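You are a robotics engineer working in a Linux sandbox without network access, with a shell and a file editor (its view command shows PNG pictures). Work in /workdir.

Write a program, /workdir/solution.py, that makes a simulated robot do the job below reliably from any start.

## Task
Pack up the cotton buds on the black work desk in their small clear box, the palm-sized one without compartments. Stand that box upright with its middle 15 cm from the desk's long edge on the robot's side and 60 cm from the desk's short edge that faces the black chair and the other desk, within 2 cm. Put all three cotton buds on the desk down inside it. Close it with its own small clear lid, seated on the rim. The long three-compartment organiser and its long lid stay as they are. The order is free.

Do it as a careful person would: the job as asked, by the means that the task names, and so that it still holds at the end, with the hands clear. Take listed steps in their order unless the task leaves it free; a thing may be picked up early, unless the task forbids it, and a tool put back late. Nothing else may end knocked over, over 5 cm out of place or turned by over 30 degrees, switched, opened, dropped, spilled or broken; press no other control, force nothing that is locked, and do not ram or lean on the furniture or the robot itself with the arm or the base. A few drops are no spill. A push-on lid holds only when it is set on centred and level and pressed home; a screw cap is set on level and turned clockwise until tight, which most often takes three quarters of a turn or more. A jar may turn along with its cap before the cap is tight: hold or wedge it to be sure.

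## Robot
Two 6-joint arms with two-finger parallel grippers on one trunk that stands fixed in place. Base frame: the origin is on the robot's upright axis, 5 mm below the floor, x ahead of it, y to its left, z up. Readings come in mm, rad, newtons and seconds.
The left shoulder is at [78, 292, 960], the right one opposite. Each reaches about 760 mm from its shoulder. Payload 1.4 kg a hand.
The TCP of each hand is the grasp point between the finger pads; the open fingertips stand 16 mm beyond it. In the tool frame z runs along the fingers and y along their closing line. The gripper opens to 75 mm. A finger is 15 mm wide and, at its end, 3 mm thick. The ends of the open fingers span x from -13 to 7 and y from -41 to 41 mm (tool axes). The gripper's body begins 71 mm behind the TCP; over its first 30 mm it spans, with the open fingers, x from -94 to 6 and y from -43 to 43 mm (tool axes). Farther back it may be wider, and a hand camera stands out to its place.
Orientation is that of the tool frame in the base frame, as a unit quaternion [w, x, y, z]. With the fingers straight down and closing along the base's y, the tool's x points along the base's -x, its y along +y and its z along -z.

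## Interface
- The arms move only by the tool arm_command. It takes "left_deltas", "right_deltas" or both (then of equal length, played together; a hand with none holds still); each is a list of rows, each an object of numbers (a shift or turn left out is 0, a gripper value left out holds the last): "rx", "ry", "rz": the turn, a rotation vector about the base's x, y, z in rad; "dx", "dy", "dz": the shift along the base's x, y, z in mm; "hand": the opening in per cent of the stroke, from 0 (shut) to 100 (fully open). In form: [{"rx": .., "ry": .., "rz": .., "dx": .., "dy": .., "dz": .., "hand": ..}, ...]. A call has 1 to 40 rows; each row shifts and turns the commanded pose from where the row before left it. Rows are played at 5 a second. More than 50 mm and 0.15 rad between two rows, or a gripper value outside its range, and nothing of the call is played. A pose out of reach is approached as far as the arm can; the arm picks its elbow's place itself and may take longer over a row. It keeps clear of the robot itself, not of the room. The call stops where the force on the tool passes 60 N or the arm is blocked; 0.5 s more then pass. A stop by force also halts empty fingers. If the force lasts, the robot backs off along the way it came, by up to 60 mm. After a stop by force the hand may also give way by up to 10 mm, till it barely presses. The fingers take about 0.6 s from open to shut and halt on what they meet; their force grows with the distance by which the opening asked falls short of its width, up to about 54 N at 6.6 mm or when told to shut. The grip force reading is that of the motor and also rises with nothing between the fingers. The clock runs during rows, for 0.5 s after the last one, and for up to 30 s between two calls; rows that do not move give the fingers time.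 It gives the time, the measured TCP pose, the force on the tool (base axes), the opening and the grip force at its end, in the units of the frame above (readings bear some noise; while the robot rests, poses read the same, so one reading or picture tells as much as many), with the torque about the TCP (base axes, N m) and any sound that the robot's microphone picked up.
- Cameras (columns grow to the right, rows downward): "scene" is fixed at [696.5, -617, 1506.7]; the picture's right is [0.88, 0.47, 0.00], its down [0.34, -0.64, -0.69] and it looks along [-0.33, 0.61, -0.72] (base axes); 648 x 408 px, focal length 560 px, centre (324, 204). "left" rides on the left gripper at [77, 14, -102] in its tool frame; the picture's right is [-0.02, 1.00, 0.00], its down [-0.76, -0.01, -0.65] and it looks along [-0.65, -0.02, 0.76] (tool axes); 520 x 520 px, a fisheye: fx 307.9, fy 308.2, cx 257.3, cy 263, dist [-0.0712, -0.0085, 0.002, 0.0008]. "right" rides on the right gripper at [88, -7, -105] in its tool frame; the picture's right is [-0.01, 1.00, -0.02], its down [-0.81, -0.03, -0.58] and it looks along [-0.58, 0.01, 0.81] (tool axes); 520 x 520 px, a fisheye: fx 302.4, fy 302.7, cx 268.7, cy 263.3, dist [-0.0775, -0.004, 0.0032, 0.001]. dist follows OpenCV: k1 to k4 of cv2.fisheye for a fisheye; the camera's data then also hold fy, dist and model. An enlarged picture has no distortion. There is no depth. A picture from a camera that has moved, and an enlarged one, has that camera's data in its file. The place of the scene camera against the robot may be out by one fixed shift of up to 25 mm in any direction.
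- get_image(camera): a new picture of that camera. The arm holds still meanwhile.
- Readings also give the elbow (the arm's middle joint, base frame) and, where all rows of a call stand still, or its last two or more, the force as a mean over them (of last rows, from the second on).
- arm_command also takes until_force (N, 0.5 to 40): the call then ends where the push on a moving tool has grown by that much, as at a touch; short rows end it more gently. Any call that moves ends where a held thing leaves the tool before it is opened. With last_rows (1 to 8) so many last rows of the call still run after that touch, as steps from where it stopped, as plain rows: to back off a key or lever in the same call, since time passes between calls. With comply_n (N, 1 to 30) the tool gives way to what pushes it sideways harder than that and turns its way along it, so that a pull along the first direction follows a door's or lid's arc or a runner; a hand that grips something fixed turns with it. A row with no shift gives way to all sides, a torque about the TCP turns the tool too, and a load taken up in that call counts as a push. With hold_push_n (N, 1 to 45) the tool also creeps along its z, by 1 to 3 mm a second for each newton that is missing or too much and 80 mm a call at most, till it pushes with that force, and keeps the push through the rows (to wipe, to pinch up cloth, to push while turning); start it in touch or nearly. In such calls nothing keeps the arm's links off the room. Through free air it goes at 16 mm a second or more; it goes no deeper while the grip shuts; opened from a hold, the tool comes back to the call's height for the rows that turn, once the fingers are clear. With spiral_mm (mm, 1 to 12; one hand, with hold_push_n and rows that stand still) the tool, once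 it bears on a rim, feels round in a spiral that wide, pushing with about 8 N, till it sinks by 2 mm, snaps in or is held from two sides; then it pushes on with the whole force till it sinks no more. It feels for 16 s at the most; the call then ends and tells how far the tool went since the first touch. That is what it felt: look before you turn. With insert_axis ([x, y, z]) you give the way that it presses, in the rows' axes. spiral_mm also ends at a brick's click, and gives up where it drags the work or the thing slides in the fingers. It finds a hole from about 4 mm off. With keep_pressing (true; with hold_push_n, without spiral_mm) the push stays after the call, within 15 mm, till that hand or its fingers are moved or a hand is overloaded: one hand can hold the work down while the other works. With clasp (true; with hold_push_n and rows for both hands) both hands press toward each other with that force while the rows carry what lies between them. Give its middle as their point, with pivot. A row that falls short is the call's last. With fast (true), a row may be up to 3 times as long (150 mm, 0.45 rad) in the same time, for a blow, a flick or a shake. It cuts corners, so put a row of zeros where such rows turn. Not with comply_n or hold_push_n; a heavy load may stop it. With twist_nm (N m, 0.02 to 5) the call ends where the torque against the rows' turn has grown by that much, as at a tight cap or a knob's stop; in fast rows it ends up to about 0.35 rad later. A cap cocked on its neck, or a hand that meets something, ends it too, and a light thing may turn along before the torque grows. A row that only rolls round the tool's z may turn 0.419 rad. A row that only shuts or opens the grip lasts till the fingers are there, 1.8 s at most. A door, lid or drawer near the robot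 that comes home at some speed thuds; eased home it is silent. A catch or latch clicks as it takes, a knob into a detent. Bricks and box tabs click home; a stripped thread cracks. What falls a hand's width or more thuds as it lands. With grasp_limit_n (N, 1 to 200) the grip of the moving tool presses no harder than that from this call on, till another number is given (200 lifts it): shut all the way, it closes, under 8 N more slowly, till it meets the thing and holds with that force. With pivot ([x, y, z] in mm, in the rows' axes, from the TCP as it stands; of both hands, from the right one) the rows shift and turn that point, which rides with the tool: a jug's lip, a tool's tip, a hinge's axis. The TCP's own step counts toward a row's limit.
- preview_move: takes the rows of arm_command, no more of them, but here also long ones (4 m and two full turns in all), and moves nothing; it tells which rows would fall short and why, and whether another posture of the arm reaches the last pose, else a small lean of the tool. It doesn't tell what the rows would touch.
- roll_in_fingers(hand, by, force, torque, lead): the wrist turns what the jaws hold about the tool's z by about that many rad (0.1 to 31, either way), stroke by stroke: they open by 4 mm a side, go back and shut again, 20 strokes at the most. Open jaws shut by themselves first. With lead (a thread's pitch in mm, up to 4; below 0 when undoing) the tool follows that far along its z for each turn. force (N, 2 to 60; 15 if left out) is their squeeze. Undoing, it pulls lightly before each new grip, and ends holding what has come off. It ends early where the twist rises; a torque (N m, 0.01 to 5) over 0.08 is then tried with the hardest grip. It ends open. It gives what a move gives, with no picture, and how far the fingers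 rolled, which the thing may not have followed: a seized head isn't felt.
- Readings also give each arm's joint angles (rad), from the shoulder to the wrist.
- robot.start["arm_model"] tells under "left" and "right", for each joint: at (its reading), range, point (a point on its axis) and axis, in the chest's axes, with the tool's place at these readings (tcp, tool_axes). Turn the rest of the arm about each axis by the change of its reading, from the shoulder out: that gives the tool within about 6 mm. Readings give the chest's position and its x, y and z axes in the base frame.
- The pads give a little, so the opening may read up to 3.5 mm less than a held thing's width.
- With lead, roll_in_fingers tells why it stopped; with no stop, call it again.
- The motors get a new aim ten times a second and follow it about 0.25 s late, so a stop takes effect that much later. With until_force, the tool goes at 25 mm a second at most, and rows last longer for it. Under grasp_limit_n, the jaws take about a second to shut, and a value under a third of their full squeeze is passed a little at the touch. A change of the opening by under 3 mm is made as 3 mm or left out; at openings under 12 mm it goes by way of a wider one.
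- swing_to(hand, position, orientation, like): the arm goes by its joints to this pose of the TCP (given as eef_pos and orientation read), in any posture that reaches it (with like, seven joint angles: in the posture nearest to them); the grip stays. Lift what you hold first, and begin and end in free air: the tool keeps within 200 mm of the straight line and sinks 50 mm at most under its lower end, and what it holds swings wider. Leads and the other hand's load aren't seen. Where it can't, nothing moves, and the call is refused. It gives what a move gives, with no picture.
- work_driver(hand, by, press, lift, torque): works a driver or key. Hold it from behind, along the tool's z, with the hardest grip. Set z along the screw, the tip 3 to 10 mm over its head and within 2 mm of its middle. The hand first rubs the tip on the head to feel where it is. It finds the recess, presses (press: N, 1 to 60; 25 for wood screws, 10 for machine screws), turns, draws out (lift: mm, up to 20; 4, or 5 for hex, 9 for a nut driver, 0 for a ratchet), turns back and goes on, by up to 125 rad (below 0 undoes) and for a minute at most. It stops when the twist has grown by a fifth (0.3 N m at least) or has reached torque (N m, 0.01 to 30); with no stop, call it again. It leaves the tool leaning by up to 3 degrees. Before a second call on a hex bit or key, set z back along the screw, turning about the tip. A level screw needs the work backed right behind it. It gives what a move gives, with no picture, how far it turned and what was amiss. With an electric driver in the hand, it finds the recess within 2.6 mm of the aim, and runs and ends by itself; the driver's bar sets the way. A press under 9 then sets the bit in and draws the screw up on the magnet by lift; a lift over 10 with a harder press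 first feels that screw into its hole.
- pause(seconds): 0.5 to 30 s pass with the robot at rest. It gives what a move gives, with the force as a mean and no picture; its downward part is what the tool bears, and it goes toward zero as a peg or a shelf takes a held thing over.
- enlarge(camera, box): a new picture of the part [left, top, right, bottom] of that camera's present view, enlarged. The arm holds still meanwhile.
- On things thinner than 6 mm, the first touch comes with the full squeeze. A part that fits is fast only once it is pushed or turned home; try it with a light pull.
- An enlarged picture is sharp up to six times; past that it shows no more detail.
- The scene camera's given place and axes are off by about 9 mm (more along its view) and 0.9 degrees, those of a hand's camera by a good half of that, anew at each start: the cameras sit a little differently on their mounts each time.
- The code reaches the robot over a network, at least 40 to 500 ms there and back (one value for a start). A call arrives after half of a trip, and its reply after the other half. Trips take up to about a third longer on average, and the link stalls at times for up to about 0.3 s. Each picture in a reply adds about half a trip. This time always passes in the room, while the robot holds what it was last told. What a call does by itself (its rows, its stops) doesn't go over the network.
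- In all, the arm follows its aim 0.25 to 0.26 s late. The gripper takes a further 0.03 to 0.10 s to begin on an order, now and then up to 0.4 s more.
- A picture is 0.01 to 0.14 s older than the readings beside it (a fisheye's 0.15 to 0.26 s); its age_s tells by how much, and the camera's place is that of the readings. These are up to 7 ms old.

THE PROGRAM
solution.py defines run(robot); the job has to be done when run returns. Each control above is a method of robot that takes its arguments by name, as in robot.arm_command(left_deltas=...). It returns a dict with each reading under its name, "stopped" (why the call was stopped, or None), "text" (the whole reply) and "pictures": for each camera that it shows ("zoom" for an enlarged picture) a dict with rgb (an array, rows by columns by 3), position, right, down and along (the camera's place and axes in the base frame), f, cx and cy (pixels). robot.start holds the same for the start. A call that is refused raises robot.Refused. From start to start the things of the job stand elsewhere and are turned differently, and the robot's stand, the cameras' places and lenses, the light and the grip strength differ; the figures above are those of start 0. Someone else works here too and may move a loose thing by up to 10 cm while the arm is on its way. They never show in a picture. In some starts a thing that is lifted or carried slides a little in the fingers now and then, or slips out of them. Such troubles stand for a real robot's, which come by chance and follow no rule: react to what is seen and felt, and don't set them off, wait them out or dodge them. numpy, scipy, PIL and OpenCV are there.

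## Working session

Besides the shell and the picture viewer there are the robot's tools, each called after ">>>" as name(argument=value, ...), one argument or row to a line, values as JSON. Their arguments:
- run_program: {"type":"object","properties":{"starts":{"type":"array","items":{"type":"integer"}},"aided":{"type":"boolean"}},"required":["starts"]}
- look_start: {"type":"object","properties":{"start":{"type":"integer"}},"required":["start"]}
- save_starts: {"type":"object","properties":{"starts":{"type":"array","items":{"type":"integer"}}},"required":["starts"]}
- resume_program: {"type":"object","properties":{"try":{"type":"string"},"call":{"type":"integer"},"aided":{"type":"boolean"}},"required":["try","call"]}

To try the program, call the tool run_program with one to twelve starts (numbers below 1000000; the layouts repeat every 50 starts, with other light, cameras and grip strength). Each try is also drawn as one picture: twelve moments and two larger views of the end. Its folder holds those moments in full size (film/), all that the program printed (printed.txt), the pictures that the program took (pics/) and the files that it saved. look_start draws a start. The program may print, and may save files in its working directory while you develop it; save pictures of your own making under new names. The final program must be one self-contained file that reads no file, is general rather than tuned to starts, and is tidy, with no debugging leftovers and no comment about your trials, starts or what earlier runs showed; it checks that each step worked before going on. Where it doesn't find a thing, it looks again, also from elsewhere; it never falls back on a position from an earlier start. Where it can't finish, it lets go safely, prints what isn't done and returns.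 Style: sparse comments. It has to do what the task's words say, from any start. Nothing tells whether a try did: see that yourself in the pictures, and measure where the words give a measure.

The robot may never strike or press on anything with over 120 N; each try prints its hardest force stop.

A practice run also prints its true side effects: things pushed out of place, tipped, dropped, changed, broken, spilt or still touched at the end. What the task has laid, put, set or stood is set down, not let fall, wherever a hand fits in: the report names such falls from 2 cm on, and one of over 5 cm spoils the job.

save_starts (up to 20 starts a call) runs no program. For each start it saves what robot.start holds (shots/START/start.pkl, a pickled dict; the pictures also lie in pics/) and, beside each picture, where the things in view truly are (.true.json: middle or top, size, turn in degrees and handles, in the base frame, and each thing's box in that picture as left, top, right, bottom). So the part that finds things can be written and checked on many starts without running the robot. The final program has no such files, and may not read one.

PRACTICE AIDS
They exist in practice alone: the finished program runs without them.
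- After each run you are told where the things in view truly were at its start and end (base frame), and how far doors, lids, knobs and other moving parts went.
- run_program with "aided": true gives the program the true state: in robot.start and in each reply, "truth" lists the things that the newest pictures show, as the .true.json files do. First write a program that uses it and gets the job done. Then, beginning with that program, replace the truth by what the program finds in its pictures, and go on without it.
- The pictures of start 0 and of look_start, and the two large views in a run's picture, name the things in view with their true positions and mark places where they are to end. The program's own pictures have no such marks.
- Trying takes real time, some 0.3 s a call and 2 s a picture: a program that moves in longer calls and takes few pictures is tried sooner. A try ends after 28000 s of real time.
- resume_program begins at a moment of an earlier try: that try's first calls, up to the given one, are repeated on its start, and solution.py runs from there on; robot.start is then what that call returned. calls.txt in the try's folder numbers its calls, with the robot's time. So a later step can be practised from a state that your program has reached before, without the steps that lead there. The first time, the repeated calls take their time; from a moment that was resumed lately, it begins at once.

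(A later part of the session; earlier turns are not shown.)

```bash
cd /workdir; cat dev/job.py
```

```text
from world import *  #dev


SLOTS = (10., -10., 0.)
PRESS = 45.
CLEAR_OF_BODY = 395.
FINGER_ROOM = list(product((-8, 8, 24), (-48, -38, 38, 48), [0]))
FAR_EDGE, TIPPED = np.array([43., 0., -19.]), 1.3


def over(T, height, pitch):
    """Tool pose with the fingertips that high over the thing at T, closing across it, leaning toward its x."""
    R = T[:3, :3] @ rot((0, -pitch, 0)) @ DOWN
    return frame(R, apply(T, (-4, 0, height)) - R @ TIP)


def best_place(places, cost):
    place = min(places, key=cost, default=None)
    if place is None:
        raise GiveUp('there is no free place within reach')
    return place


class Job(World):
    def __init__(self, robot):
        super().__init__(robot)
        self.held = self.lost_at = self.worker = self.brought_to = None
        self.blind_spots, self.pressed, self.remedies = [], False, 0
        self.pulls, self.skids = {}, set()

    def persist(self, step, tries):
        """Repeats the step till it reports its aim as reached."""
        trouble = 'it took too many tries'
        for _ in range(tries):
            try:
                self.put_back()
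                if step():
                    return
            except Setback as setback:
                trouble = setback
                dbg('SETBACK', setback)
        raise GiveUp(trouble)

    def survey(self):
        for arm in self.arms:
            for turn in (0, 0.3, -0.3):
                arm.go(frame(rot(UP * turn) @ rot((0, -1.1, 0)) @ DOWN, (480, arm.side * 330, 1100)), 950)
                if arm.calibrate():
                    break
            arm.park()
        self.find(BOX)
        self.acquaint(self.nearest(self.place('box')[:3, 3]))
        self.measure_desk()
        self.find(LID)
        return True

    def acquaint(self, arm):
        if arm not in self.studied:
            if not self.study(arm, BOX):
                self.find(BOX)
                raise Setback('the box was moved')
            self.studied.append(arm)

    def spots(self):
        corner = self.place('corner')
        grid = [corner @ flat(x, y, 0, 0) for x in range(70, 215, 20) for y in range(200, 900, 20)]
        return [T for T in grid if T[0, 3] > CLEAR_OF_BODY + 20]

    def is_cramped(self, T):
        """Whether a box at T is too near the robot's body or the desk's edge for its lid to be nudged."""
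        return T[0, 3] < CLEAR_OF_BODY or (inv(self.place('corner')) @ T)[0, 3] < 45

    def pitch_for(self, arm, *places, pitches=(0.1, 0.2, 0.3)):
        """The least lean with which the arm can hold a box or lid at all the places, or None."""
        return next((p for p in pitches if all(arm.reaches(over(arm.facing(T), 30, p)) for T in places)), None)

    def crowding(self, shell, start, end):
        """Cost of the other things' nearness to the shell's straight way and to its end."""
        other = mate(shell)
        points = np.vstack([apply(self.place(other.name), other.footprint)]
                           + [apply(T, np.linspace(*BUD_ENDS, 5)) for T in self.buds])
        gaps = np.array([shell.gap(T, points) for T in straight(start, end, 15)])
        return 15 * max(0, 45 - gaps[-1]) + 8 * np.maximum(0, 12 - gaps).sum()

    def drag(self, P, to):
        """Slides the thing whose top is at P till that point is over to, pressing with the shut fingertips."""
        to = np.r_[to[:2], P[2]]
        for tilt, roll, arm in product(np.r_[0.1:0.95:0.1, 0.96], ROLLS, self.arms):
            R = arm.leaning(P, tilt, roll)
            start, end = (frame(R, Q - R @ TIP) for Q in (P, to))
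            if arm.reaches(start) and arm.reaches(end):
                break
        else:
            raise GiveUp('a thing lies out of reach')
        dbg('DRAG', arm.name, tilt, roll, P[:2], to[:2])
        self.move(arm, shifted(start, 10 * UP), 0, within=2)
        arm.shift(-24 * UP, 3)
        end = arm.as_read(end)
        arm.play(straight(arm.aim, shifted(end, -14 * UP), 8))
        for _ in range(8):
            miss = (end - arm.reading)[:3, 3] * (1, 1, 0)
            dbg('   miss', miss, arm.force)
            if np.linalg.norm(miss) < 3:
                break
            arm.shift(miss, 4)
        arm.shift((arm.reading - arm.aim)[:3, 3] * (1, 1, 0), 6)
        arm.lift(25)
        show()

    def slide_lid(self, way, on_box):
        """Slides the lid, with the box if it is on that, along the way or a part of it. The fingertips creep over
        the light lid as they pull it, and would flip it at its edge. Once they skid, they push it from behind."""
        T, length, ahead = self.place('lid'), np.linalg.norm(way[:2]), unit(way * (1, 1, 0))
        P, arm, pull = T[:3, 3], self.nearest(T[:3, 3]), self.pulls.get(on_box)
        if pull and np.linalg.norm(P - pull[0]) < 0.35 * pull[1] - 4:
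            self.skids.add(on_box)
        edge = 0.5 / np.max(abs(ahead @ T[:3, :2]) / LID.size[:2])
        room = min(12, 712 - arm.distance(P - edge * ahead))
        if on_box in self.skids and room > 1:
            length, start = min(length, 65), P - (edge + room) * ahead
        else:
            behind = 0 if on_box else np.clip(660 - arm.distance(P), -14, 14)
            if not on_box:
                length = min(length, (24 + behind) * (1 if room > 1 and not pull else 2.6))
            self.pulls[on_box], start = (P, length), P + LID.size[2] * UP - behind * ahead
        self.drag(start, start + length * ahead)
        self.assume(LID, shifted(T, (1 if on_box else 0.85) * length * ahead))

    def fetch(self, shell, arm):
        """Drags the shell toward a free place where the arm can grasp it."""
        T = self.place(shell.name)
        ends = [flat(*S[:3, 3], yaw_of(T)) for S in self.spots() if 330 < arm.distance(S[:3, 3]) < 480]
        end = best_place(ends, lambda S: np.linalg.norm(S - T) + self.crowding(shell, T, S))
        if shell is LID:
            self.slide_lid((end - T)[:3, 3], False)
        else:
            self.drag(T[:3, 3] + FLOOR * UP, end[:3, 3])
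            self.assume(BOX, end)

    def close_on(self, arm, width, force):
        """Shuts the fingers on a thing that wide; where they drag on the desk, the hand eases off."""
        self.held = arm, arm.pose, min(arm.width, STROKE)
        for _ in range(3):
            with suppress(Setback):
                arm.grip(0, force)
            if arm.width < width + 2:
                break
            dbg('EASE', arm.width)
            arm.shift(5 * UP)

    def let_go(self, arm, opening):
        arm.grip(opening)
        self.held = None
        arm.lift(35)

    def put_back(self):
        """Sets what a hand may still hold down where it was taken up."""
        if self.held:
            arm, origin, opening = self.held
            arm.lift(max(0, origin[2, 3] + 32 - arm.pose[2, 3]))
            arm.go(shifted(origin, 6 * UP), origin[2, 3] + 40)
            arm.shift(-6 * UP, 2)
            self.let_go(arm, opening)

    def confirm(self, arm, shell):
        """Takes a last look from close by. Where that failed before though the shell was there, it needn't succeed."""
        P = self.place(shell.name)[:3, 3]
        if not self.sight(arm, shell) and all(np.linalg.norm(P - Q) > 8 for Q in self.blind_spots):
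            self.blind_spots.append(P)
            raise Setback(f'the {shell.name} was moved')

    def take(self, shell, arm, pitch, behind=0):
        """Grasps the shell across its width, that far behind its middle, and returns its pose in the tool's frame."""
        on_box = shell is LID and self.lid_raised
        self.move(arm, over(arm.facing(self.place(shell.name)), 45, pitch), STROKE)
        if not on_box:
            self.confirm(arm, shell)
        T, other = arm.facing(self.place(shell.name)), mate(shell)
        if not on_box and other.gap(self.place(other.name), apply(T, FINGER_ROOM)) < 2:
            self.fetch(LID, self.locate(LID))
            raise Setback('the lid lay too near the box')
        arm.go(over(T @ flat(-behind, 0, 0, 0), shell.size[2] + 6, pitch), within=1.2)
        arm.shift(-(shell.size[2] + (6 if on_box else 8)) * UP, 2)
        if (left := apply(inv(T) @ arm.pose, TIP)[2]) > 4 and arm.force[2] < 7:
            dbg('   lower', left)
            arm.shift(-min(left, 9) * UP, 2)
        self.close_on(arm, shell.size[1], 12)
        dbg('TAKE', shell.name, arm.name, pitch, arm.width, untwist(inv(T) @ arm.pose)[:3], arm.force)
        if abs(arm.width - shell.size[1] + 1) > 3:
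            self.let_go(arm, STROKE)
            raise Setback(f'the fingers missed the {shell.name}')
        return inv(arm.pose) @ T

    def bring_box(self, *users):
        """Carries the box to a free place that is handy for these arms, and within the first one's reach."""
        def cost(start, end):
            stretch = max(380, *(user.distance(end[:3, 3]) for user in users))
            return stretch + 0.3 * np.linalg.norm(end[:3, 3] - self.goal) + self.crowding(BOX, start, end)
        self.locate(BOX)
        T = self.place('box')
        arm = users[0] if self.pitch_for(users[0], T) else self.nearest(T[:3, 3])
        if not self.pitch_for(arm, T):
            self.fetch(BOX, arm)
        else:
            self.acquaint(arm)
            spots = sorted((S for S in self.spots() if np.linalg.norm(S - T) > 15), key=lambda S: cost(S, S))
            spots = islice((S for S in spots if self.pitch_for(arm, T, S) and self.pitch_for(users[0], S)), 25)
            end = best_place(spots, lambda S: cost(T, S))
            dbg('BRING', arm.name, users[0].name, T[:2, 3], end[:2, 3])
            grasp = self.take(BOX, arm, self.pitch_for(arm, T, end))
            tool = shifted(arm.facing(end), 6 * UP) @ inv(grasp)
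            try:
                arm.lift(12)
                arm.go(tool, step=20)
                arm.shift(-14 * UP, 2)
            finally:
                self.assume(BOX, arm.pose @ grasp)
            self.let_go(arm, STROKE)
        show()
        self.locate(BOX)

    def bud_grasp(self, arm, bud):
        """The bud's pose as the fingers will take it and their pitch, as upright as the reach allows, or None."""
        options = product(np.arange(0.15, 0.6, 0.1), (0, .15, -.15, .3, -.3), (0, .2, -.2), (0, np.pi))
        for pitch, side, slack, end in sorted(options, key=lambda o: o[0] + 2 * abs(o[1]) + 2 * abs(o[2])):
            T = arm.facing(bud) @ flat(0, 0, 0, end + slack) @ frame(rot((side, 0, 0)))
            if arm.reaches(over(T, 15, pitch)) and arm.reaches(over(arm.facing(self.place('box')), 30, pitch)):
                return T, pitch
        return None

    def pick_bud(self, arm, bud):
        """Grasps and lifts the bud; returns its pose in the tool's frame."""
        bud = self.inspect_bud(arm, bud)
        plan = self.bud_grasp(arm, bud)
        if plan is None or self.misses and arm.distance(bud[:3, 3]) > 560:
            P, inward = bud[:3, 3] - 2 * UP, arm.near_side(bud) * bud[:3, 1]
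            self.misses = 0
            self.drag(P - 14 * inward, P + 60 * inward)
            raise Setback('a bud lay out of reach')
        T, pitch = plan
        depth = 12 + 12 * pitch + 20 * abs(T[2, 1]) + 3 * (self.misses % 3)
        self.misses += 1
        opening = 13 if BOX.gap(self.place('box'), [bud[:3, 3]]) < 22 else 22
        dbg('PICK', arm.name, pitch, np.degrees(untwist(inv(arm.facing(bud)) @ T)[3:]))
        self.move(arm, shifted(over(T, -2, pitch), 35 * UP), opening)
        seen = self.sight_bud(arm, bud, 20)
        if seen is not None:
            if abs(seen[:2, 0] @ bud[:2, 0]) < 0.99:
                raise Setback('a bud was moved')
            T = frame(T[:3, :3], seen[:3, 3])
        self.move(arm, shifted(over(T, -2, pitch), 8 * UP), within=1.5)
        arm.shift(-depth * UP, 2)
        dbg('   down', untwist(inv(over(T, -2, pitch)) @ arm.pose)[:3], arm.force)
        self.close_on(arm, 4, 16)
        arm.lift(22)
        dbg('   width', arm.width); show('cotton bud')
        return self.centre_bud(arm, inv(over(np.eye(4), -2, pitch)))

    def pick_leaning(self, arm, bud):
        """Like pick_bud, for a bud that leans on the rim: it is grasped where the fingers clear the walls."""
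        box, bud = self.place('box'), arm.facing(bud)
        stick = apply(inv(box) @ bud, np.outer((0, 5, -5, 10, -10, 15, -15), (1, 0, 0)))
        room = np.array([27, 16 + self.misses % 4, 99])
        clear = np.clip(stick, -room, room)
        P = clear[np.argmin(np.linalg.norm(clear - stick, axis=1))]
        T = flat(*apply(box, P), yaw_of(bud))
        self.misses += 1
        self.move(arm, over(T, 34 - P[2], 0.3), 13, within=1.5)
        arm.shift((P[2] - 38) * UP, 3)
        dbg('TUCK', P, apply(inv(box) @ arm.pose, TIP), arm.force)
        if apply(inv(T) @ arm.pose, TIP)[2] > 1:
            arm.lift(25)
            raise Setback('a bud leans on the rim, too near a wall')
        self.close_on(arm, 4, 16)
        grasp = inv(arm.pose) @ bud
        grasp[1, 3] = 0
        arm.lift(25)
        dbg('   tucked', arm.width, untwist(grasp))
        return self.centre_bud(arm, grasp)

    def centre_bud(self, arm, grasp):
        """Corrects the grasp by where the held bud's near end is seen."""
        T = arm.pose @ grasp
        offset = bud_offset(arm.look(apply(T, [(-50, 0, 0), (-10, 0, 0)]), 10), T)
        dbg('   end', offset)
        if offset is None or offset < -4 and arm.width < 0.3:
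            raise Setback('the bud is not in the fingers')
        return grasp @ flat(offset, 0, 0, 0)

    def approach_box(self, arm, grasp, ahead, aside, height):
        """Brings the held thing beside the box and returns the box's pose as seen from there."""
        box = arm.facing(self.place('box'))
        arm.go(box @ flat(ahead, aside * arm.near_side(box), height, 0) @ inv(grasp))
        self.confirm(arm, BOX)
        return arm.facing(self.place('box'))

    def lay_bud(self, arm, grasp, ahead):
        taken = apply(inv(arm.facing(self.place('box'))), np.reshape([T[:3, 3] for T in self.packed], (-1, 3)))[:, 1]
        slot = max(SLOTS, key=lambda y: abs(taken - y).min(initial=99))
        T = self.approach_box(arm, grasp, 0, 55, 22) @ flat(ahead, slot, 26, 0)
        grasp = self.centre_bud(arm, grasp)
        arm.go(T @ inv(grasp), arm.pose[2, 3] + 26, within=1.2)
        arm.shift(-24 * UP, 3)
        dbg('   in', untwist(inv(T) @ arm.pose @ grasp)[:3], arm.force)
        self.packed.append(T)
        self.let_go(arm, 13)

    def fill_box(self):
        """Puts one more bud in; true once all three are seen to lie in the box."""
        leaning = self.count_packed(self.worker)
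        if len(self.packed) == 3:
            return True
        if not leaning and len(self.buds) < 3 - len(self.packed):
            self.find_buds(3 - len(self.packed), self.lost_at)
        buds = leaning or self.buds
        if not buds:
            raise GiveUp('a bud was not found')
        box = self.place('box')
        pairs = [(arm, k) for k, bud in enumerate(buds) for arm in self.arms
                 if arm.distance(bud[:3, 3]) < 500 or arm is self.nearest(bud[:3, 3])]
        arm, k = min(pairs, key=lambda p: p[0].distance(buds[p[1]][:3, 3]) + 999 * (not self.pitch_for(p[0], box)))
        if not self.pitch_for(arm, box) or not leaning and BOX.gap(box, [buds[k][:3, 3]]) < 11:
            self.worker = None
            self.bring_box(arm, *self.arms)
            return False
        self.acquaint(arm)
        self.worker, self.lost_at = arm, buds[k][:3, 3]
        grasp = self.pick_leaning(arm, buds[k]) if leaning else self.pick_bud(arm, buds.pop(k))
        try:
            self.lay_bud(arm, grasp, 1 if leaning else -1.5)
        finally:
            self.lost_at = arm.pose[:3, 3]
        self.misses = 0
        return False

    def inspect_bud(self, arm, bud):
        for roll in ROLLS:
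            if self.peer(bud[:3, 3], 220, roll, arm) and (seen := self.sight_bud(arm, bud, 35)) is not None:
                return seen
        if (seen := self.sight_bud(self.overview(), bud, 35)) is None:
            raise Setback('a bud was moved')
        return seen

    def centre_lid(self, arm, grasp):
        """Corrects the grasp by how the lid is seen to sit between the fingers."""
        view, spread = arm.look(apply(grasp, LID.points), 12, arm.eye_mount), (6, 1, 5, .01, .06, .01)
        starts = [fit_shell(view, LID, grasp @ flat(x, 0, -2, 0), spread)[0] for x in (-7, 0, 7)]
        seen, _, score = max((fit_shell(view, LID, T, spread) for T in starts), key=lambda fit: fit[2])
        dbg('HELD', score, untwist(inv(grasp) @ seen) * (1, 1, 1, 57, 57, 57))
        if arm.width < LID.size[1] - 5:
            raise Setback('the lid is not in the fingers')
        return seen if score > 0.3 else grasp

    def lay_lid(self, arm):
        """Lays the lid on the rim, a little toward the arm, so that two sides of its skirt drop past the walls."""
        grasp = self.take(LID, arm, self.pitch_for(arm, self.place('lid'), self.place('box')) or 0.35)
        self.lid_lifted, self.worker = True, arm
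        arm.lift(max(12, self.desk + 26 - (arm.pose @ grasp)[2, 3]))
        box = self.approach_box(arm, grasp, 15, 84, 30)
        grasp = self.centre_lid(arm, grasp)
        arm.go(box @ flat(-3.5, 3.5 * arm.near_side(box), 24, 0) @ inv(grasp), arm.pose[2, 3] + 16, within=1.2)
        arm.shift(-5 * UP, 2)
        self.assume(LID, arm.pose @ grasp)
        dbg('ON', untwist(inv(box) @ arm.pose @ grasp) * (1, 1, 1, 57, 57, 57), arm.force)
        self.let_go(arm, STROKE)
        rel(self, 'FREE')
        self.remedies = 0
        self.nudge_lid(arm.near_side(box) * box[:3, 1])

    def nudge_lid(self, side):
        """Pushes the lid from that side till its skirt bears on the wall, which centres it.
        The push is brisk, so that the light box stays behind for that long."""
        lid = self.place('lid')
        P = np.r_[lid[:2, 3], self.desk + 11] + side * (LID.size[:2] @ abs(side @ lid[:3, :2]) / 2 + 70)
        self.pressed = False
        for arm, pitch in product(sorted(self.arms, key=lambda arm: arm is not self.worker), np.arange(0.1, 0.65, 0.1)):
            across = arm.facing(flat(*P, np.arctan2(side[0], -side[1])))
            R = rot(0.25 * np.cross(UP, side)) @ over(across, 0, pitch)[:3, :3]
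            start = frame(R, P - R @ TIP)
            if arm.reaches(start) and arm.reaches(shifted(start, -110 * side)):
                self.move(arm, start, 0, within=2.5)
                self.assume(LID, shifted(lid, -42 * side))
                self.assume(BOX, shifted(self.place('box'), -30 * side))
                arm.play([shifted(arm.aim, -way * side) for way in (55, 110, 110)], fast=True)
                dbg('   pushed', arm.name, pitch, apply(arm.pose, TIP)[2] - self.desk)
                arm.shift(22 * side + 8 * UP, 5)
                arm.shift(40 * UP)
                rel(self, 'NUDGE')
                return
        dbg('NUDGE unreachable')

    def free_lid(self, arm):
        """Frees a lid that is wedged toward the arm: stands the box by it on its far edge and pushes it down.
        The hand stays right over that edge, and gives up if it strays, so that the box cannot topple."""
        def tipped(T, angle):
            return T @ frame(rot((0, angle, 0)), FAR_EDGE) @ frame(p=-FAR_EDGE) @ inv(grasp)
        grasp = self.take(LID, arm, 0.93, 16)
        arm.grip(0, 35)
        lid = arm.pose @ grasp
        ends = [shifted(frame(lid[:3, :3], S[:3, 3]), 20 * UP, turn * UP)
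                for S in self.spots() for turn in np.arange(-1.2, 1.3, 0.4)]
        ends.sort(key=lambda T: np.linalg.norm(difference(T, lid) * (1, 1, 1, 0, 0, 70)))
        end = next((T for T in ends if arm.reaches(tipped(T, 0)) and arm.reaches(tipped(T, TIPPED))), None)
        if end is not None:
            dbg('TIP', difference(end, lid))
            arm.play(straight(arm.aim, arm.as_read(end @ inv(grasp)), 8))
            self.assume(LID, arm.pose @ grasp)
            arm.aim = arm.reading
            way = [tipped(arm.aim @ grasp, angle) for angle in np.linspace(0, TIPPED, 18)]
            arm.play(way + way[-1:])
            state(self, 'TIPPED', arm)  #dbg
            places = [arm.pose[:3, 3]]
            for k in range(10):
                way += arm.strained((places[0] - places[-1]) * (.3, .3, 0) - 5 * UP, 2)
                arm.play(way[-2:] + way[-1:])
                places.append(arm.pose[:3, 3])
                state(self, 'PUSHED %.1f %.1f %.1f' % (*((places[-1] - places[0])[:2] @ end[:2, :2]), places[-1][2] - places[-2][2]), arm)  #dbg
                has_slid = k > 1 and places[-2][2] - places[-1][2] > 4.4
                if has_slid or arm.force[2] > 32 or np.linalg.norm((places[-1] - places[0])[:2]) > 4:
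                    break
            arm.play(way[::-1])
        self.let_go(arm, STROKE)
        rel(self, 'FREED')

    def press_lid(self, arm):
        lid = arm.facing(self.place('lid'))
        T = flat(*lid[:2, 3], self.desk, yaw_of(lid))
        self.move(arm, over(T, 38, self.pitch_for(arm, T) or 0.45), 30, within=2)
        arm.shift(-18 * UP, 4)
        way = [arm.aim] + arm.strained(-PRESS * UP)
        self.pressed = True
        with suppress(Setback):
            arm.play(way + way[-1:] * 2 + way[::-1])
        dbg('PRESS', untwist(inv(T) @ arm.pose)[:3], arm.force)
        arm.lift(25)
        rel(self, 'PRESSED')

    def cover_box(self):
        """Takes the next step toward getting the lid off the desk and onto the box."""
        arm, self.worker = self.nearest(self.place('lid')[:3, 3]), None
        if self.lid_raised:
            self.fetch(LID, arm)
            return
        if not self.fill_box():
            return
        box = self.place('box')
        if not self.pitch_for(arm, box):
            self.bring_box(arm)
        elif self.is_cramped(box) or arm.distance(box[:3, 3]) > 440 and self.brought_to is not arm:
            self.bring_box(arm)
            self.brought_to = arm
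        elif arm not in self.studied:
            self.acquaint(arm)
        elif not self.pitch_for(arm, self.place('lid'), box):
            self.fetch(LID, arm)
        else:
            self.lay_lid(arm)

    def close_box(self):
        """Takes the next step toward a closed box; true once the lid is pressed home and seen to be seated."""
        arm = self.locate(LID, self.worker if self.lid_lifted else None)
        if self.lid_rest[2, 3] < SEATED - 3:
            self.cover_box()
            return False
        askew = self.lid_rest[2, 2] < 0.99
        if not askew:
            self.assume(BOX, self.place('lid'), 5)
        if not self.pitch_for(arm, self.place('box')):
            self.fetch(LID, arm)
            return False
        seated, low_ends, low_sides = self.lie_of_lid(arm)
        if seated and self.pressed:
            return True
        self.remedies += 1
        wedged = not low_sides and any(end @ arm.facing(self.place('lid'))[:3, 0] < 0 for end in low_ends)
        if not seated and self.is_cramped(shifted(self.place('box'), (20, 0, 0))):
            self.fetch(LID, arm)
        elif not seated and (askew or self.remedies % 3 == 0 or not low_ends + low_sides):
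            self.lay_lid(arm)
        elif low_ends and low_sides:
            self.nudge_lid(*(low_sides if self.remedies % 3 == 1 else low_ends))
        else:
            if wedged and self.remedies > 3 and self.remedies % 3 == 1:
                self.free_lid(arm)
            elif not seated:
                self.nudge_lid(*low_ends, *low_sides)
            self.press_lid(self.locate(LID, arm))
        return False

    def place_box(self):
        """Slides the closed box toward its goal; true once it is seen to stand there."""
        self.locate(LID)
        if self.lid_rest[2, 3] < SEATED - 3:
            self.persist(self.close_box, 24)
        P = self.place('lid')[:3, 3]
        dbg('GOAL', P - self.goal, err(self, None))
        if np.linalg.norm((P - self.goal)[:2]) < (9 if self.skids else 6):
            return True
        self.slide_lid(self.goal - P, True)
        return False

    def retire(self):
        for step in (self.put_back, self.left.park, self.right.park):
            for _ in range(3):
                with suppress(Setback):
                    step()


def run(robot):
    job = Job(robot)
    steps = [(job.survey, 4, 'finding the box, its lid and its place'), (job.fill_box, 20, 'putting the buds in'),
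             (job.close_box, 24, 'closing the box'), (job.place_box, 16, 'standing the box at its place')]
    try:
        while steps:
            job.persist(*steps[0][:2])
            steps.pop(0)
    except Exception as reason:
        import traceback; dbg(traceback.format_exc())  #dbg
        print(f'Stopped, as {reason}. Not done:', '; '.join(name for *_, name in steps))
    finally:
        job.retire()
    verdict(job)  #dbg
```

```bash
cd /workdir; cat dev/world.py; cat dev/final.py; cat dev/x.py; cat build.sh
```

```text
from arm import *  #dev


WORK_ZONE = np.array([(240., -480.), (800., 520.)])
LOOKOUTS = [(450, -250), (450, 0), (450, 250), (620, -150), (620, 100), (600, 330)]
ROLLS = (0., 1.4, -1.4)
TRIM = 3.  # The long edge's wood-coloured trim looks like the floor.
GOAL = (150. - TRIM, 600., 0.)
FLOOR, SEATED = 4., 15.


class World:
    """What is known about the desk and the things on it, and how to look for them."""

    def __init__(self, robot):
        self.belief = Belief()
        self.belief.set('desk', 750., [15])
        self.arms = self.left, self.right = [Arm(robot, self.belief, name) for name in ('left', 'right')]
        self.scene = Scene(robot, self.belief)
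        self.studied, self.buds, self.packed, self.misses = [], [], [], 0
        self.lid_lifted, self.lid_rest = False, np.eye(4)

    @property
    def desk(self):
        return self.belief['desk'][0]

    @property
    def lid_raised(self):
        return self.lid_rest[2, 3] > 0

    def place(self, name):
        x, y, yaw = self.belief[name]
        return flat(x, y, self.desk, yaw) @ (self.lid_rest if name == 'lid' else np.eye(4))

    def assume(self, shell, T, doubt=30.):
        self.belief.set(shell.name, (*T[:2, 3], yaw_of(T)), (doubt, doubt, doubt / 60))

    def nearest(self, P):
        return min(self.arms, key=lambda arm: arm.distance(P))

    def move(self, arm, T, opening=None, within=None):
        """Moves an empty hand clear over all things, with the other arm out of the way."""
        (self.left if arm is self.right else self.right).park()
        far = np.linalg.norm(T[:2, 3] - arm.pose[:2, 3]) > 200
        arm.go(T, self.desk + (130 if far else 65), opening, within)

    def peer(self, P, distance, roll=0., arm=None):
        """Brings a hand camera over P and returns its arm, or None if that is out of reach."""
        arm = arm or self.nearest(P)
        T = arm.vantage(np.array([P[0], P[1], self.desk]), distance, roll)
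        if T is None:
            return None
        self.move(arm, T, STROKE)
        return arm

    def overview(self):
        """The fixed camera, with the arms out of its view and its pose corrected by the open box."""
        for arm in self.arms:
            arm.park()
        if self.studied and not self.lid_lifted:
            self.sight(self.scene, BOX, 55)
        return self.scene

    def lookouts(self, near=None):
        """Yields one camera after another, each set to see a part of the desk."""
        for roll in ROLLS[:2] if near is not None else ():
            if arm := self.peer(near, 320, roll):
                yield arm
        yield self.overview()
        for roll, P in product(ROLLS, np.array(LOOKOUTS)):
            if arm := self.peer(P, 330, roll):
                yield arm

    def chart(self, camera, z, step):
        view = camera.look()
        radius = 1000 if camera is self.scene else 330
        return Map(view, z, *np.clip([view.eye[:2] - radius, view.eye[:2] + radius], *WORK_ZONE), step)

    def take_in(self, camera, shell, view, T, info, score):
        """Corrects the belief with the pose T that was fitted in the view, unless the two disagree."""
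        floor = np.diag(np.square([.25, .25, .4, .005, .005, .003])) * max(1, 1 + 30 * (0.7 - score)) ** 2
        root = np.linalg.cholesky(inv(inv(info + 1e-6 * np.eye(6)) + floor)).T
        back = inv(T) @ view.T
        return self.belief.update(camera.states + [shell.name, 'desk'],
                                  lambda: root @ untwist(back @ inv(camera.eye()) @ self.place(shell.name)), 5)

    def recognise_loose_lid(self, view, T, reach):
        """Fits of a lid that may lie on the desk at T, lie on the box or lean on it, likeliest first."""
        def rank(fit):
            x, y, z = apply(inv(box), fit[0][:3, 3])
            just_the_box = np.hypot(x, y) < 15 and (z < 6 or fit[0][2, 2] < 0.985)
            return fit[2] + 0.15 * (12 < z < 22) + 0.025 * min(0, z + 1) - 0.3 * just_the_box
        box = self.place('box')
        to_box = (box - T)[:3, 3]
        near = BOX.gap(box, [T[:3, 3]]) < 90
        starts = [(T, 0.05), (shifted(T, (SEATED + 1) * UP), 0.2 if near else 0.05)]
        if near and np.linalg.norm(to_box) > 35:
            starts.append((shifted(T, 10 * UP, 0.3 * np.cross(unit(to_box), UP)), 0.1))
        return sorted((fit for S, slant in starts for fit in recognise(view, LID, S, reach, slant)), key=rank)[::-1]

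    def sight(self, camera, shell, reach=15., unknown=False):
        """Looks for the shell within reach (mm) of its believed place and corrects the belief. Returns the score."""
        T = self.place(shell.name)
        view = camera.look(apply(T, shell.points), reach + 6)
        if view is None:
            return 0
        on_desk = flat(*T[:2, 3], self.desk, yaw_of(T))
        loose = shell is LID and self.lid_lifted
        fits = self.recognise_loose_lid(view, on_desk, reach) if loose else recognise(view, shell, on_desk, reach)
        if not fits:
            dbg('see', camera.name, shell.name, 'NOT')
            return 0
        S, info, score = fits[0]
        rest = inv(flat(*S[:2, 3], self.desk, yaw_of(S))) @ S
        raised = loose and rest[2, 3] > 6
        dbg('see', camera.name, shell.name, score, (S - T)[:2, 3], untwist(rest)[2:5] * (1, 57, 57))
        if shell is LID and is_speckled(view, S):
            return 0
        if (unknown or loose) and not raised and not tells_apart(view, shell, S, score):
            return 0
        if shell is LID:
            self.lid_rest = rest if raised else np.eye(4)
        if raised or S[:2, 0] @ T[:2, 0] < 0 or not self.take_in(camera, shell, view, S, info, score):
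            dbg('   moved', self.belief.misfit)
            self.assume(shell, S)
            if not raised and not self.take_in(camera, shell, view, S, info, score):
                self.assume(shell, T)
                return 0
        dbg('   misfit', self.belief.misfit, 'err', err(self, shell))
        return score

    def inspect(self, shell, distance, reach, arm=None, unknown=False):
        """Tries to sight the shell from several sides; returns the arm that looked at it, or None."""
        P = self.place(shell.name)[:3, 3]
        arm = arm or self.nearest(P)
        if any(self.peer(P, distance, roll, arm) and self.sight(arm, shell, reach, unknown) for roll in ROLLS):
            return arm
        # On shiny ground the flat lid may show only from the fixed camera's side.
        return arm if shell is LID and self.sight(self.overview(), shell, reach, True) else None

    def find(self, shell):
        """Searches the desk for the shell till a closer look confirms it."""
        near = self.place(shell.name)[:3, 3] if shell.name in self.belief else None
        refuted = []
        for camera in self.lookouts(near):
            for score, T in match_shell(self.chart(camera, self.desk, 2.5), shell, 4):
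                dbg('cand', camera.name, shell.name, score, T[:2, 3], np.degrees(yaw_of(T)))
                if score > 0.5 and sum(np.linalg.norm(T[:2, 3] - P) < 35 for P in refuted) < 2:
                    self.assume(shell, T, 50)
                    if self.inspect(shell, 280, 55, unknown=True):
                        return
                    refuted.append(T[:2, 3])
        raise GiveUp(f'the {shell.name} was not found')

    def locate(self, shell, arm=None):
        """Takes a close look at the shell, after a search if it is gone. Returns the arm that looks at it."""
        if seer := self.inspect(shell, 190, 22, arm):
            return seer
        self.find(shell)
        if seer := self.inspect(shell, 190, 22) or self.inspect(shell, 280, 22):
            return seer
        raise Setback(f'the {shell.name} was lost from sight')

    def study(self, arm, shell):
        """Sees the shell from several sides, which also calibrates the arm."""
        views = zip((0., 1.2, -1.2, 0.), (260, 200, 200, 170), (50, 30, 30, 15))
        return sum(bool(self.peer(self.place(shell.name)[:3, 3], distance, roll, arm)) and self.sight(arm, shell, reach)
                   for roll, distance, reach in views) >= 2

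    def sight_edge(self, arm, view, axis, P, reach):
        """Takes in the desk's long (axis 0) or short (1) edge, if it shows within reach of where it is expected."""
        m = Map(view, self.desk, P[:2] - 120 - reach, P[:2] + 120 + reach, 2.)
        local = apply(inv(self.place('corner')), m.P)
        allowed = abs(local[..., axis]) < reach
        if axis:
            allowed &= abs(local[..., 0] - 120) < 110
        points = find_edge(m, axis, allowed)
        if points is None:
            dbg('no edge', axis)
            return False
        rays = (points - view.eye) @ view.T[:3, :3]

        def residual():
            eye = inv(self.place('corner')) @ arm.eye()
            d = rays @ eye[:3, :3].T
            return (eye[axis, 3] - d[:, axis] * eye[2, 3] / d[:, 2]) / 2
        ok = self.belief.update(arm.states + ['corner', 'desk'], residual, 5)
        dbg('edge', axis, ok, self.belief.misfit, 'goal err', err(self, None))
        return ok

    def measure_desk(self):
        """Finds the desk's corner on the chair's side, and confirms it by its edges abreast of the goal."""
        def confirm(axis, spot):
            Q = apply(self.place('corner'), spot)
            views = (arm.look() for roll in ROLLS if self.peer(Q, 220, roll, arm))
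            return any(self.sight_edge(arm, view, axis, Q, 50) for view in views)
        arm = self.right
        for y, roll in product((-470, -360, -580), ROLLS):
            P = np.array([380., y])
            self.belief.set('corner', (330, -550, 0), (100, 200, 0.1))
            if self.peer(P, 330, roll, arm):
                view = arm.look()
                if (self.sight_edge(arm, view, 0, P, 130) and self.sight_edge(arm, view, 1, P, 200)
                        and confirm(1, (GOAL[0], 0, 0)) and confirm(0, (0, GOAL[1] - 100, 0))):
                    return
        raise GiveUp("the desk's edges were not found")

    @property
    def goal(self):
        return apply(self.place('corner'), GOAL)

    def sight_bud(self, camera, T, reach):
        """Pose of the loose bud within reach (mm) of T, or None."""
        T = flat(*T[:2, 3], self.desk + 2, yaw_of(T))
        view = camera.look(apply(T, BUD_ENDS), reach + 22)
        if view is None:
            return None
        m = Map(view, T[2, 3], T[:2, 3] - 60 - reach, T[:2, 3] + 60 + reach, 1.5)
        guesses = sorted((S for _, S in match_buds(m, 3)), key=lambda S: np.linalg.norm(S - T))
        fits = (fit_bud(view, S) for S in guesses + [T])
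        alone = (S for S, score in fits if score > 0.3)
        crowded = (spanning(ends) for S in guesses[:1] for ends, whole in buds_around(view, S) if whole)
        bud = next((S for S in chain(alone, crowded) if BOX.gap(self.place('box'), [S[:3, 3]]) > 0), None)
        dbg('bud', camera.name, None if bud is None else buderr(apply(bud, BUD_ENDS)))
        return bud

    def find_buds(self, count, near=None):
        """Searches till that many buds are known to lie outside the box."""
        def is_new(T):
            return all(np.linalg.norm((T - B)[:2, 3]) > (30 if abs(T[:2, 0] @ B[:2, 0]) > 0.95 else 12)
                       for B in self.buds)
        for camera in self.lookouts(near):
            for score, T in match_buds(self.chart(camera, self.desk + 2, 1.5)):
                if score > 0.25 and is_new(T) and BOX.gap(self.place('box'), [T[:3, 3]]) > 0:
                    dbg('budcand', score, T[:2, 3])
                    T = self.sight_bud(camera, T, 8)
                    if T is not None and is_new(T):
                        self.buds.append(T)
                    if len(self.buds) >= count:
                        return

    def look_inside(self, arm):
        """Poses, in the box's frame, of the buds in it. An end is up on the rim if it seems to lie beyond a wall,
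        or if it is the near end of a foreshortened bud."""
        box, buds = self.place('box'), []
        view = arm.look(apply(box, BOX.points), 10)
        for ends, _ in buds_around(view, shifted(box, (FLOOR + 2) * UP)):
            ends, eye = apply(inv(box), ends), apply(inv(box), view.eye)
            on_rim = np.any(abs(ends[:, :2]) > BOX.size[:2] / 2 - 0.5, axis=1, keepdims=True)
            if not on_rim.any() and np.linalg.norm(ends[1] - ends[0]) < BUD_LENGTH - 2 - self.misses / 2:
                on_rim[np.argmin(np.linalg.norm(ends - eye, axis=1))] = True
            buds.append(spanning(ends + on_rim * (eye - ends) * (BOX.size[2] - FLOOR) / (eye[2] - FLOOR)))
        return [T for T in buds if BOX.gap(np.eye(4), [T[:3, 3]]) == 0][:3]

    def count_packed(self, arm=None):
        """Looks into the box and notes the buds that lie down in it. Returns those that lean on its rim."""
        arm = self.locate(BOX, arm)
        buds = self.look_inside(arm)
        for roll in ROLLS[1:]:
            if len(buds) >= len(self.packed):
                break
            if self.peer(self.place('box')[:3, 3], 190, roll, arm) and self.sight(arm, BOX):
                buds = max(buds, self.look_inside(arm), key=len)
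        self.packed = [self.place('box') @ T for T in buds if T[2, 3] < FLOOR + 5]
        dbg('PACKED', len(self.packed), len(buds), [np.r_[T[:3, 3], yaw_of(T)] for T in buds]); show('cotton bud', 'cotton bud box')
        return [self.place('box') @ T for T in buds if T[2, 3] >= FLOOR + 5]

    def lie_of_lid(self, arm):
        """Whether the lid lies level on its seat, and the ends and long sides toward which it slopes down."""
        fits = {score: self.place('lid') for roll in ROLLS if self.peer(self.place('lid')[:3, 3], 190, roll, arm)
                and (score := self.sight(arm, LID, 6)) and self.lid_raised}
        if not fits:
            raise Setback('the lid was lost from sight')
        seen = [T for score, T in fits.items() if score > max(fits) - 0.08]
        normal, middle = np.median(seen, axis=0)[:3, 2:].T
        slope = np.median([np.ptp(apply(T, LID.footprint)[:, 2]) for T in seen])
        self.assume(LID, frame(seen[-1][:3, :3], middle), 3)
        ground = flat(*middle[:2], self.desk, yaw_of(seen[-1]))
        self.lid_rest = inv(ground) @ frame(rot(np.cross(UP, normal)) @ ground[:3, :3], middle)
        dbg('LIE', slope, self.lid_rest[2, 3], normal * 57)
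        ends, sides = ([d for d in (axis, -axis) if d @ normal > 0.03] for axis in ground[:3, :2].T)
        seated = len(fits) > 1 and slope < 2.8 and self.lid_rest[2, 3] < SEATED + 3 and not ends + sides
        return seated, ends, sides
"""Builds the tidy solution from the development parts."""
import ast, re, sys
parts = [open('/workdir/dev/%s.py' % n).read() for n in ('geo', 'vis', 'arm', 'world', 'job')]
src = ''.join(parts)
lines = [l for l in src.split('\n') if not l.endswith('#dev') and not l.endswith('#dbg')]
src = '\n'.join(lines)
drop = set()
for node in ast.walk(ast.parse(src)):
    if isinstance(node, ast.Expr) and isinstance(node.value, ast.Call) and getattr(node.value.func, 'id', '') in ('dbg', 'show', 'rel', 'state'):
        drop |= set(range(node.lineno, node.end_lineno + 1))
    if isinstance(node, ast.Assign) and getattr(node.targets[0], 'attr', '') == 'dbg':
        drop |= set(range(node.lineno, node.end_lineno + 1))
for k in sorted(drop):
    assert re.match(r'\s*(dbg|show|rel|state)\(|\s*\w+\.dbg =', lines[k - 1]), lines[k - 1]
src = '\n'.join(l for k, l in enumerate(lines, 1) if k not in drop)
src = src.replace("        self.misfit = np.sqrt(surprise @ weight @ surprise)\n        if self.misfit > gate:", "        if surprise @ weight @ surprise > gate ** 2:")
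head = '"""Packs the three cotton buds into their clear box, closes it and stands it at its place on the desk."""\n'
open(sys.argv[1] if len(sys.argv) > 1 else '/workdir/solution.py', 'w').write(head + src)
def wrap(a, period=2 * np.pi):
    return (a + period / 2) % period - period / 2


NAMES = {'box': 'cotton bud box', 'lid': 'cotton bud box lid', 'closed box': 'cotton bud box lid'}
def tpose(name, k=0):
    t = truth(name)[k]
    return flat(*t['centre'][:2], t['foot_top_z'][0], np.radians(t['yaw']))
def show(*names):
    for n in names or ('cotton bud box', 'cotton bud box lid'):
        for t in truth(n): dbg('TRUE', n[7:], t['centre'], t['yaw'], t['tilt'], t['foot_top_z'])
def true_goal():
    t = truth('work desk')[0]; a = np.radians(t['yaw']); u = np.array([np.cos(a), np.sin(a)]); v = np.array([-u[1], u[0]])
    return np.array(t['top'][:2]) + u * (t['size'][0] / 2 - 596.5) - v * (t['size'][1] / 2 - 146)
def err(w, shell):
    if not truth('work desk'): return ''
    if shell is None: return w.goal[:2] - true_goal()
    if not truth(NAMES[shell.name]): return ''
    T = tpose(NAMES[shell.name]); P = w.place(shell.name)
    return np.r_[(P - T)[:3, 3], np.degrees(wrap(yaw_of(P) - yaw_of(T), np.pi))]
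def buderr(ends):
    if ends is None or not truth('cotton bud'): return ''
    return min((ends.mean(axis=0)[:2] - t['centre'][:2] for t in truth('cotton bud')), key=np.linalg.norm)
def verdict(job):
    if not truth('work desk'): return
    job.scene.look(); B, Ld = truth('cotton bud box')[0], truth('cotton bud box lid')[0]; T = tpose('cotton bud box')
    n = sum(BOX.gap(T, [t['centre']]) == 0 for t in truth('cotton bud'))
    print('VERDICT goal', (T[:2, 3] - true_goal()).round(), 'buds', n, 'lid', np.subtract(Ld['centre'], B['centre']), Ld['tilt'], 'setbacks', sum('SETBACK' in l for l in _OUT), 'sets', sum('] ON' in l for l in _OUT), 'presses', sum('] PRESS' in l for l in _OUT))
def rel(job, tag):
    if not truth('work desk'): return
    uv = View(job.scene.lens, job.scene.eye()).project(job.place('lid')[:3, 3])
    job.scene.robot.enlarge(camera='scene', box=np.clip(np.r_[uv - 45, uv + 45], 0, (648, 408) * 2).astype(int).tolist())
    for c in ('left', 'right'):
        if sum('cotton bud box' in t['name'] for t in LOG[-1][2]['truth']) < 2: job.scene.robot.get_image(camera=c)
    B, Ld = truth('cotton bud box')[0], truth('cotton bud box lid')[0]
    dbg('REL', tag, 'box', B['centre'][:2], B['yaw'], 'lid', np.subtract(Ld['centre'], B['centre']), wrap(Ld['yaw'] - B['yaw'], 180), 'tilt', Ld['tilt'], np.subtract(Ld['foot_top_z'], B['foot_top_z'][0]), 'belief', (job.place('lid')[:2, 3] - Ld['centre'][:2]).round())
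def state(self, tag, arm):
    if not truth('work desk'): return
    rel(self, tag); B, Ld = truth('cotton bud box')[0], truth('cotton bud box lid')[0]
    d = np.subtract(Ld['centre'], B['centre']); a = np.radians(B['tilt']); R = rot(-UP * yaw_of(arm.facing(tpose('cotton bud box'))))
    dbg('STATE', tag, B['centre'], 'tilts', B['tilt'], Ld['tilt'], 'foot', B['foot_top_z'][0], 'rel', (rot((0, -a, 0)) @ R @ d).round(1), (R @ arm.force).round(), 'tcp', (R @ arm.reading[:3, 3]).round(), arm.width)
#!/bin/bash
# usage: build.sh part... ; development build with the call recorder
cd /workdir/dev; cat geo.py vis.py arm.py world.py "$@" | grep -v '#dev$' | sed 's/^def run(robot)/def _run(robot)/' > ../solution.py; cat rec.py >> ../solution.py; python3 -m py_compile ../solution.py
```

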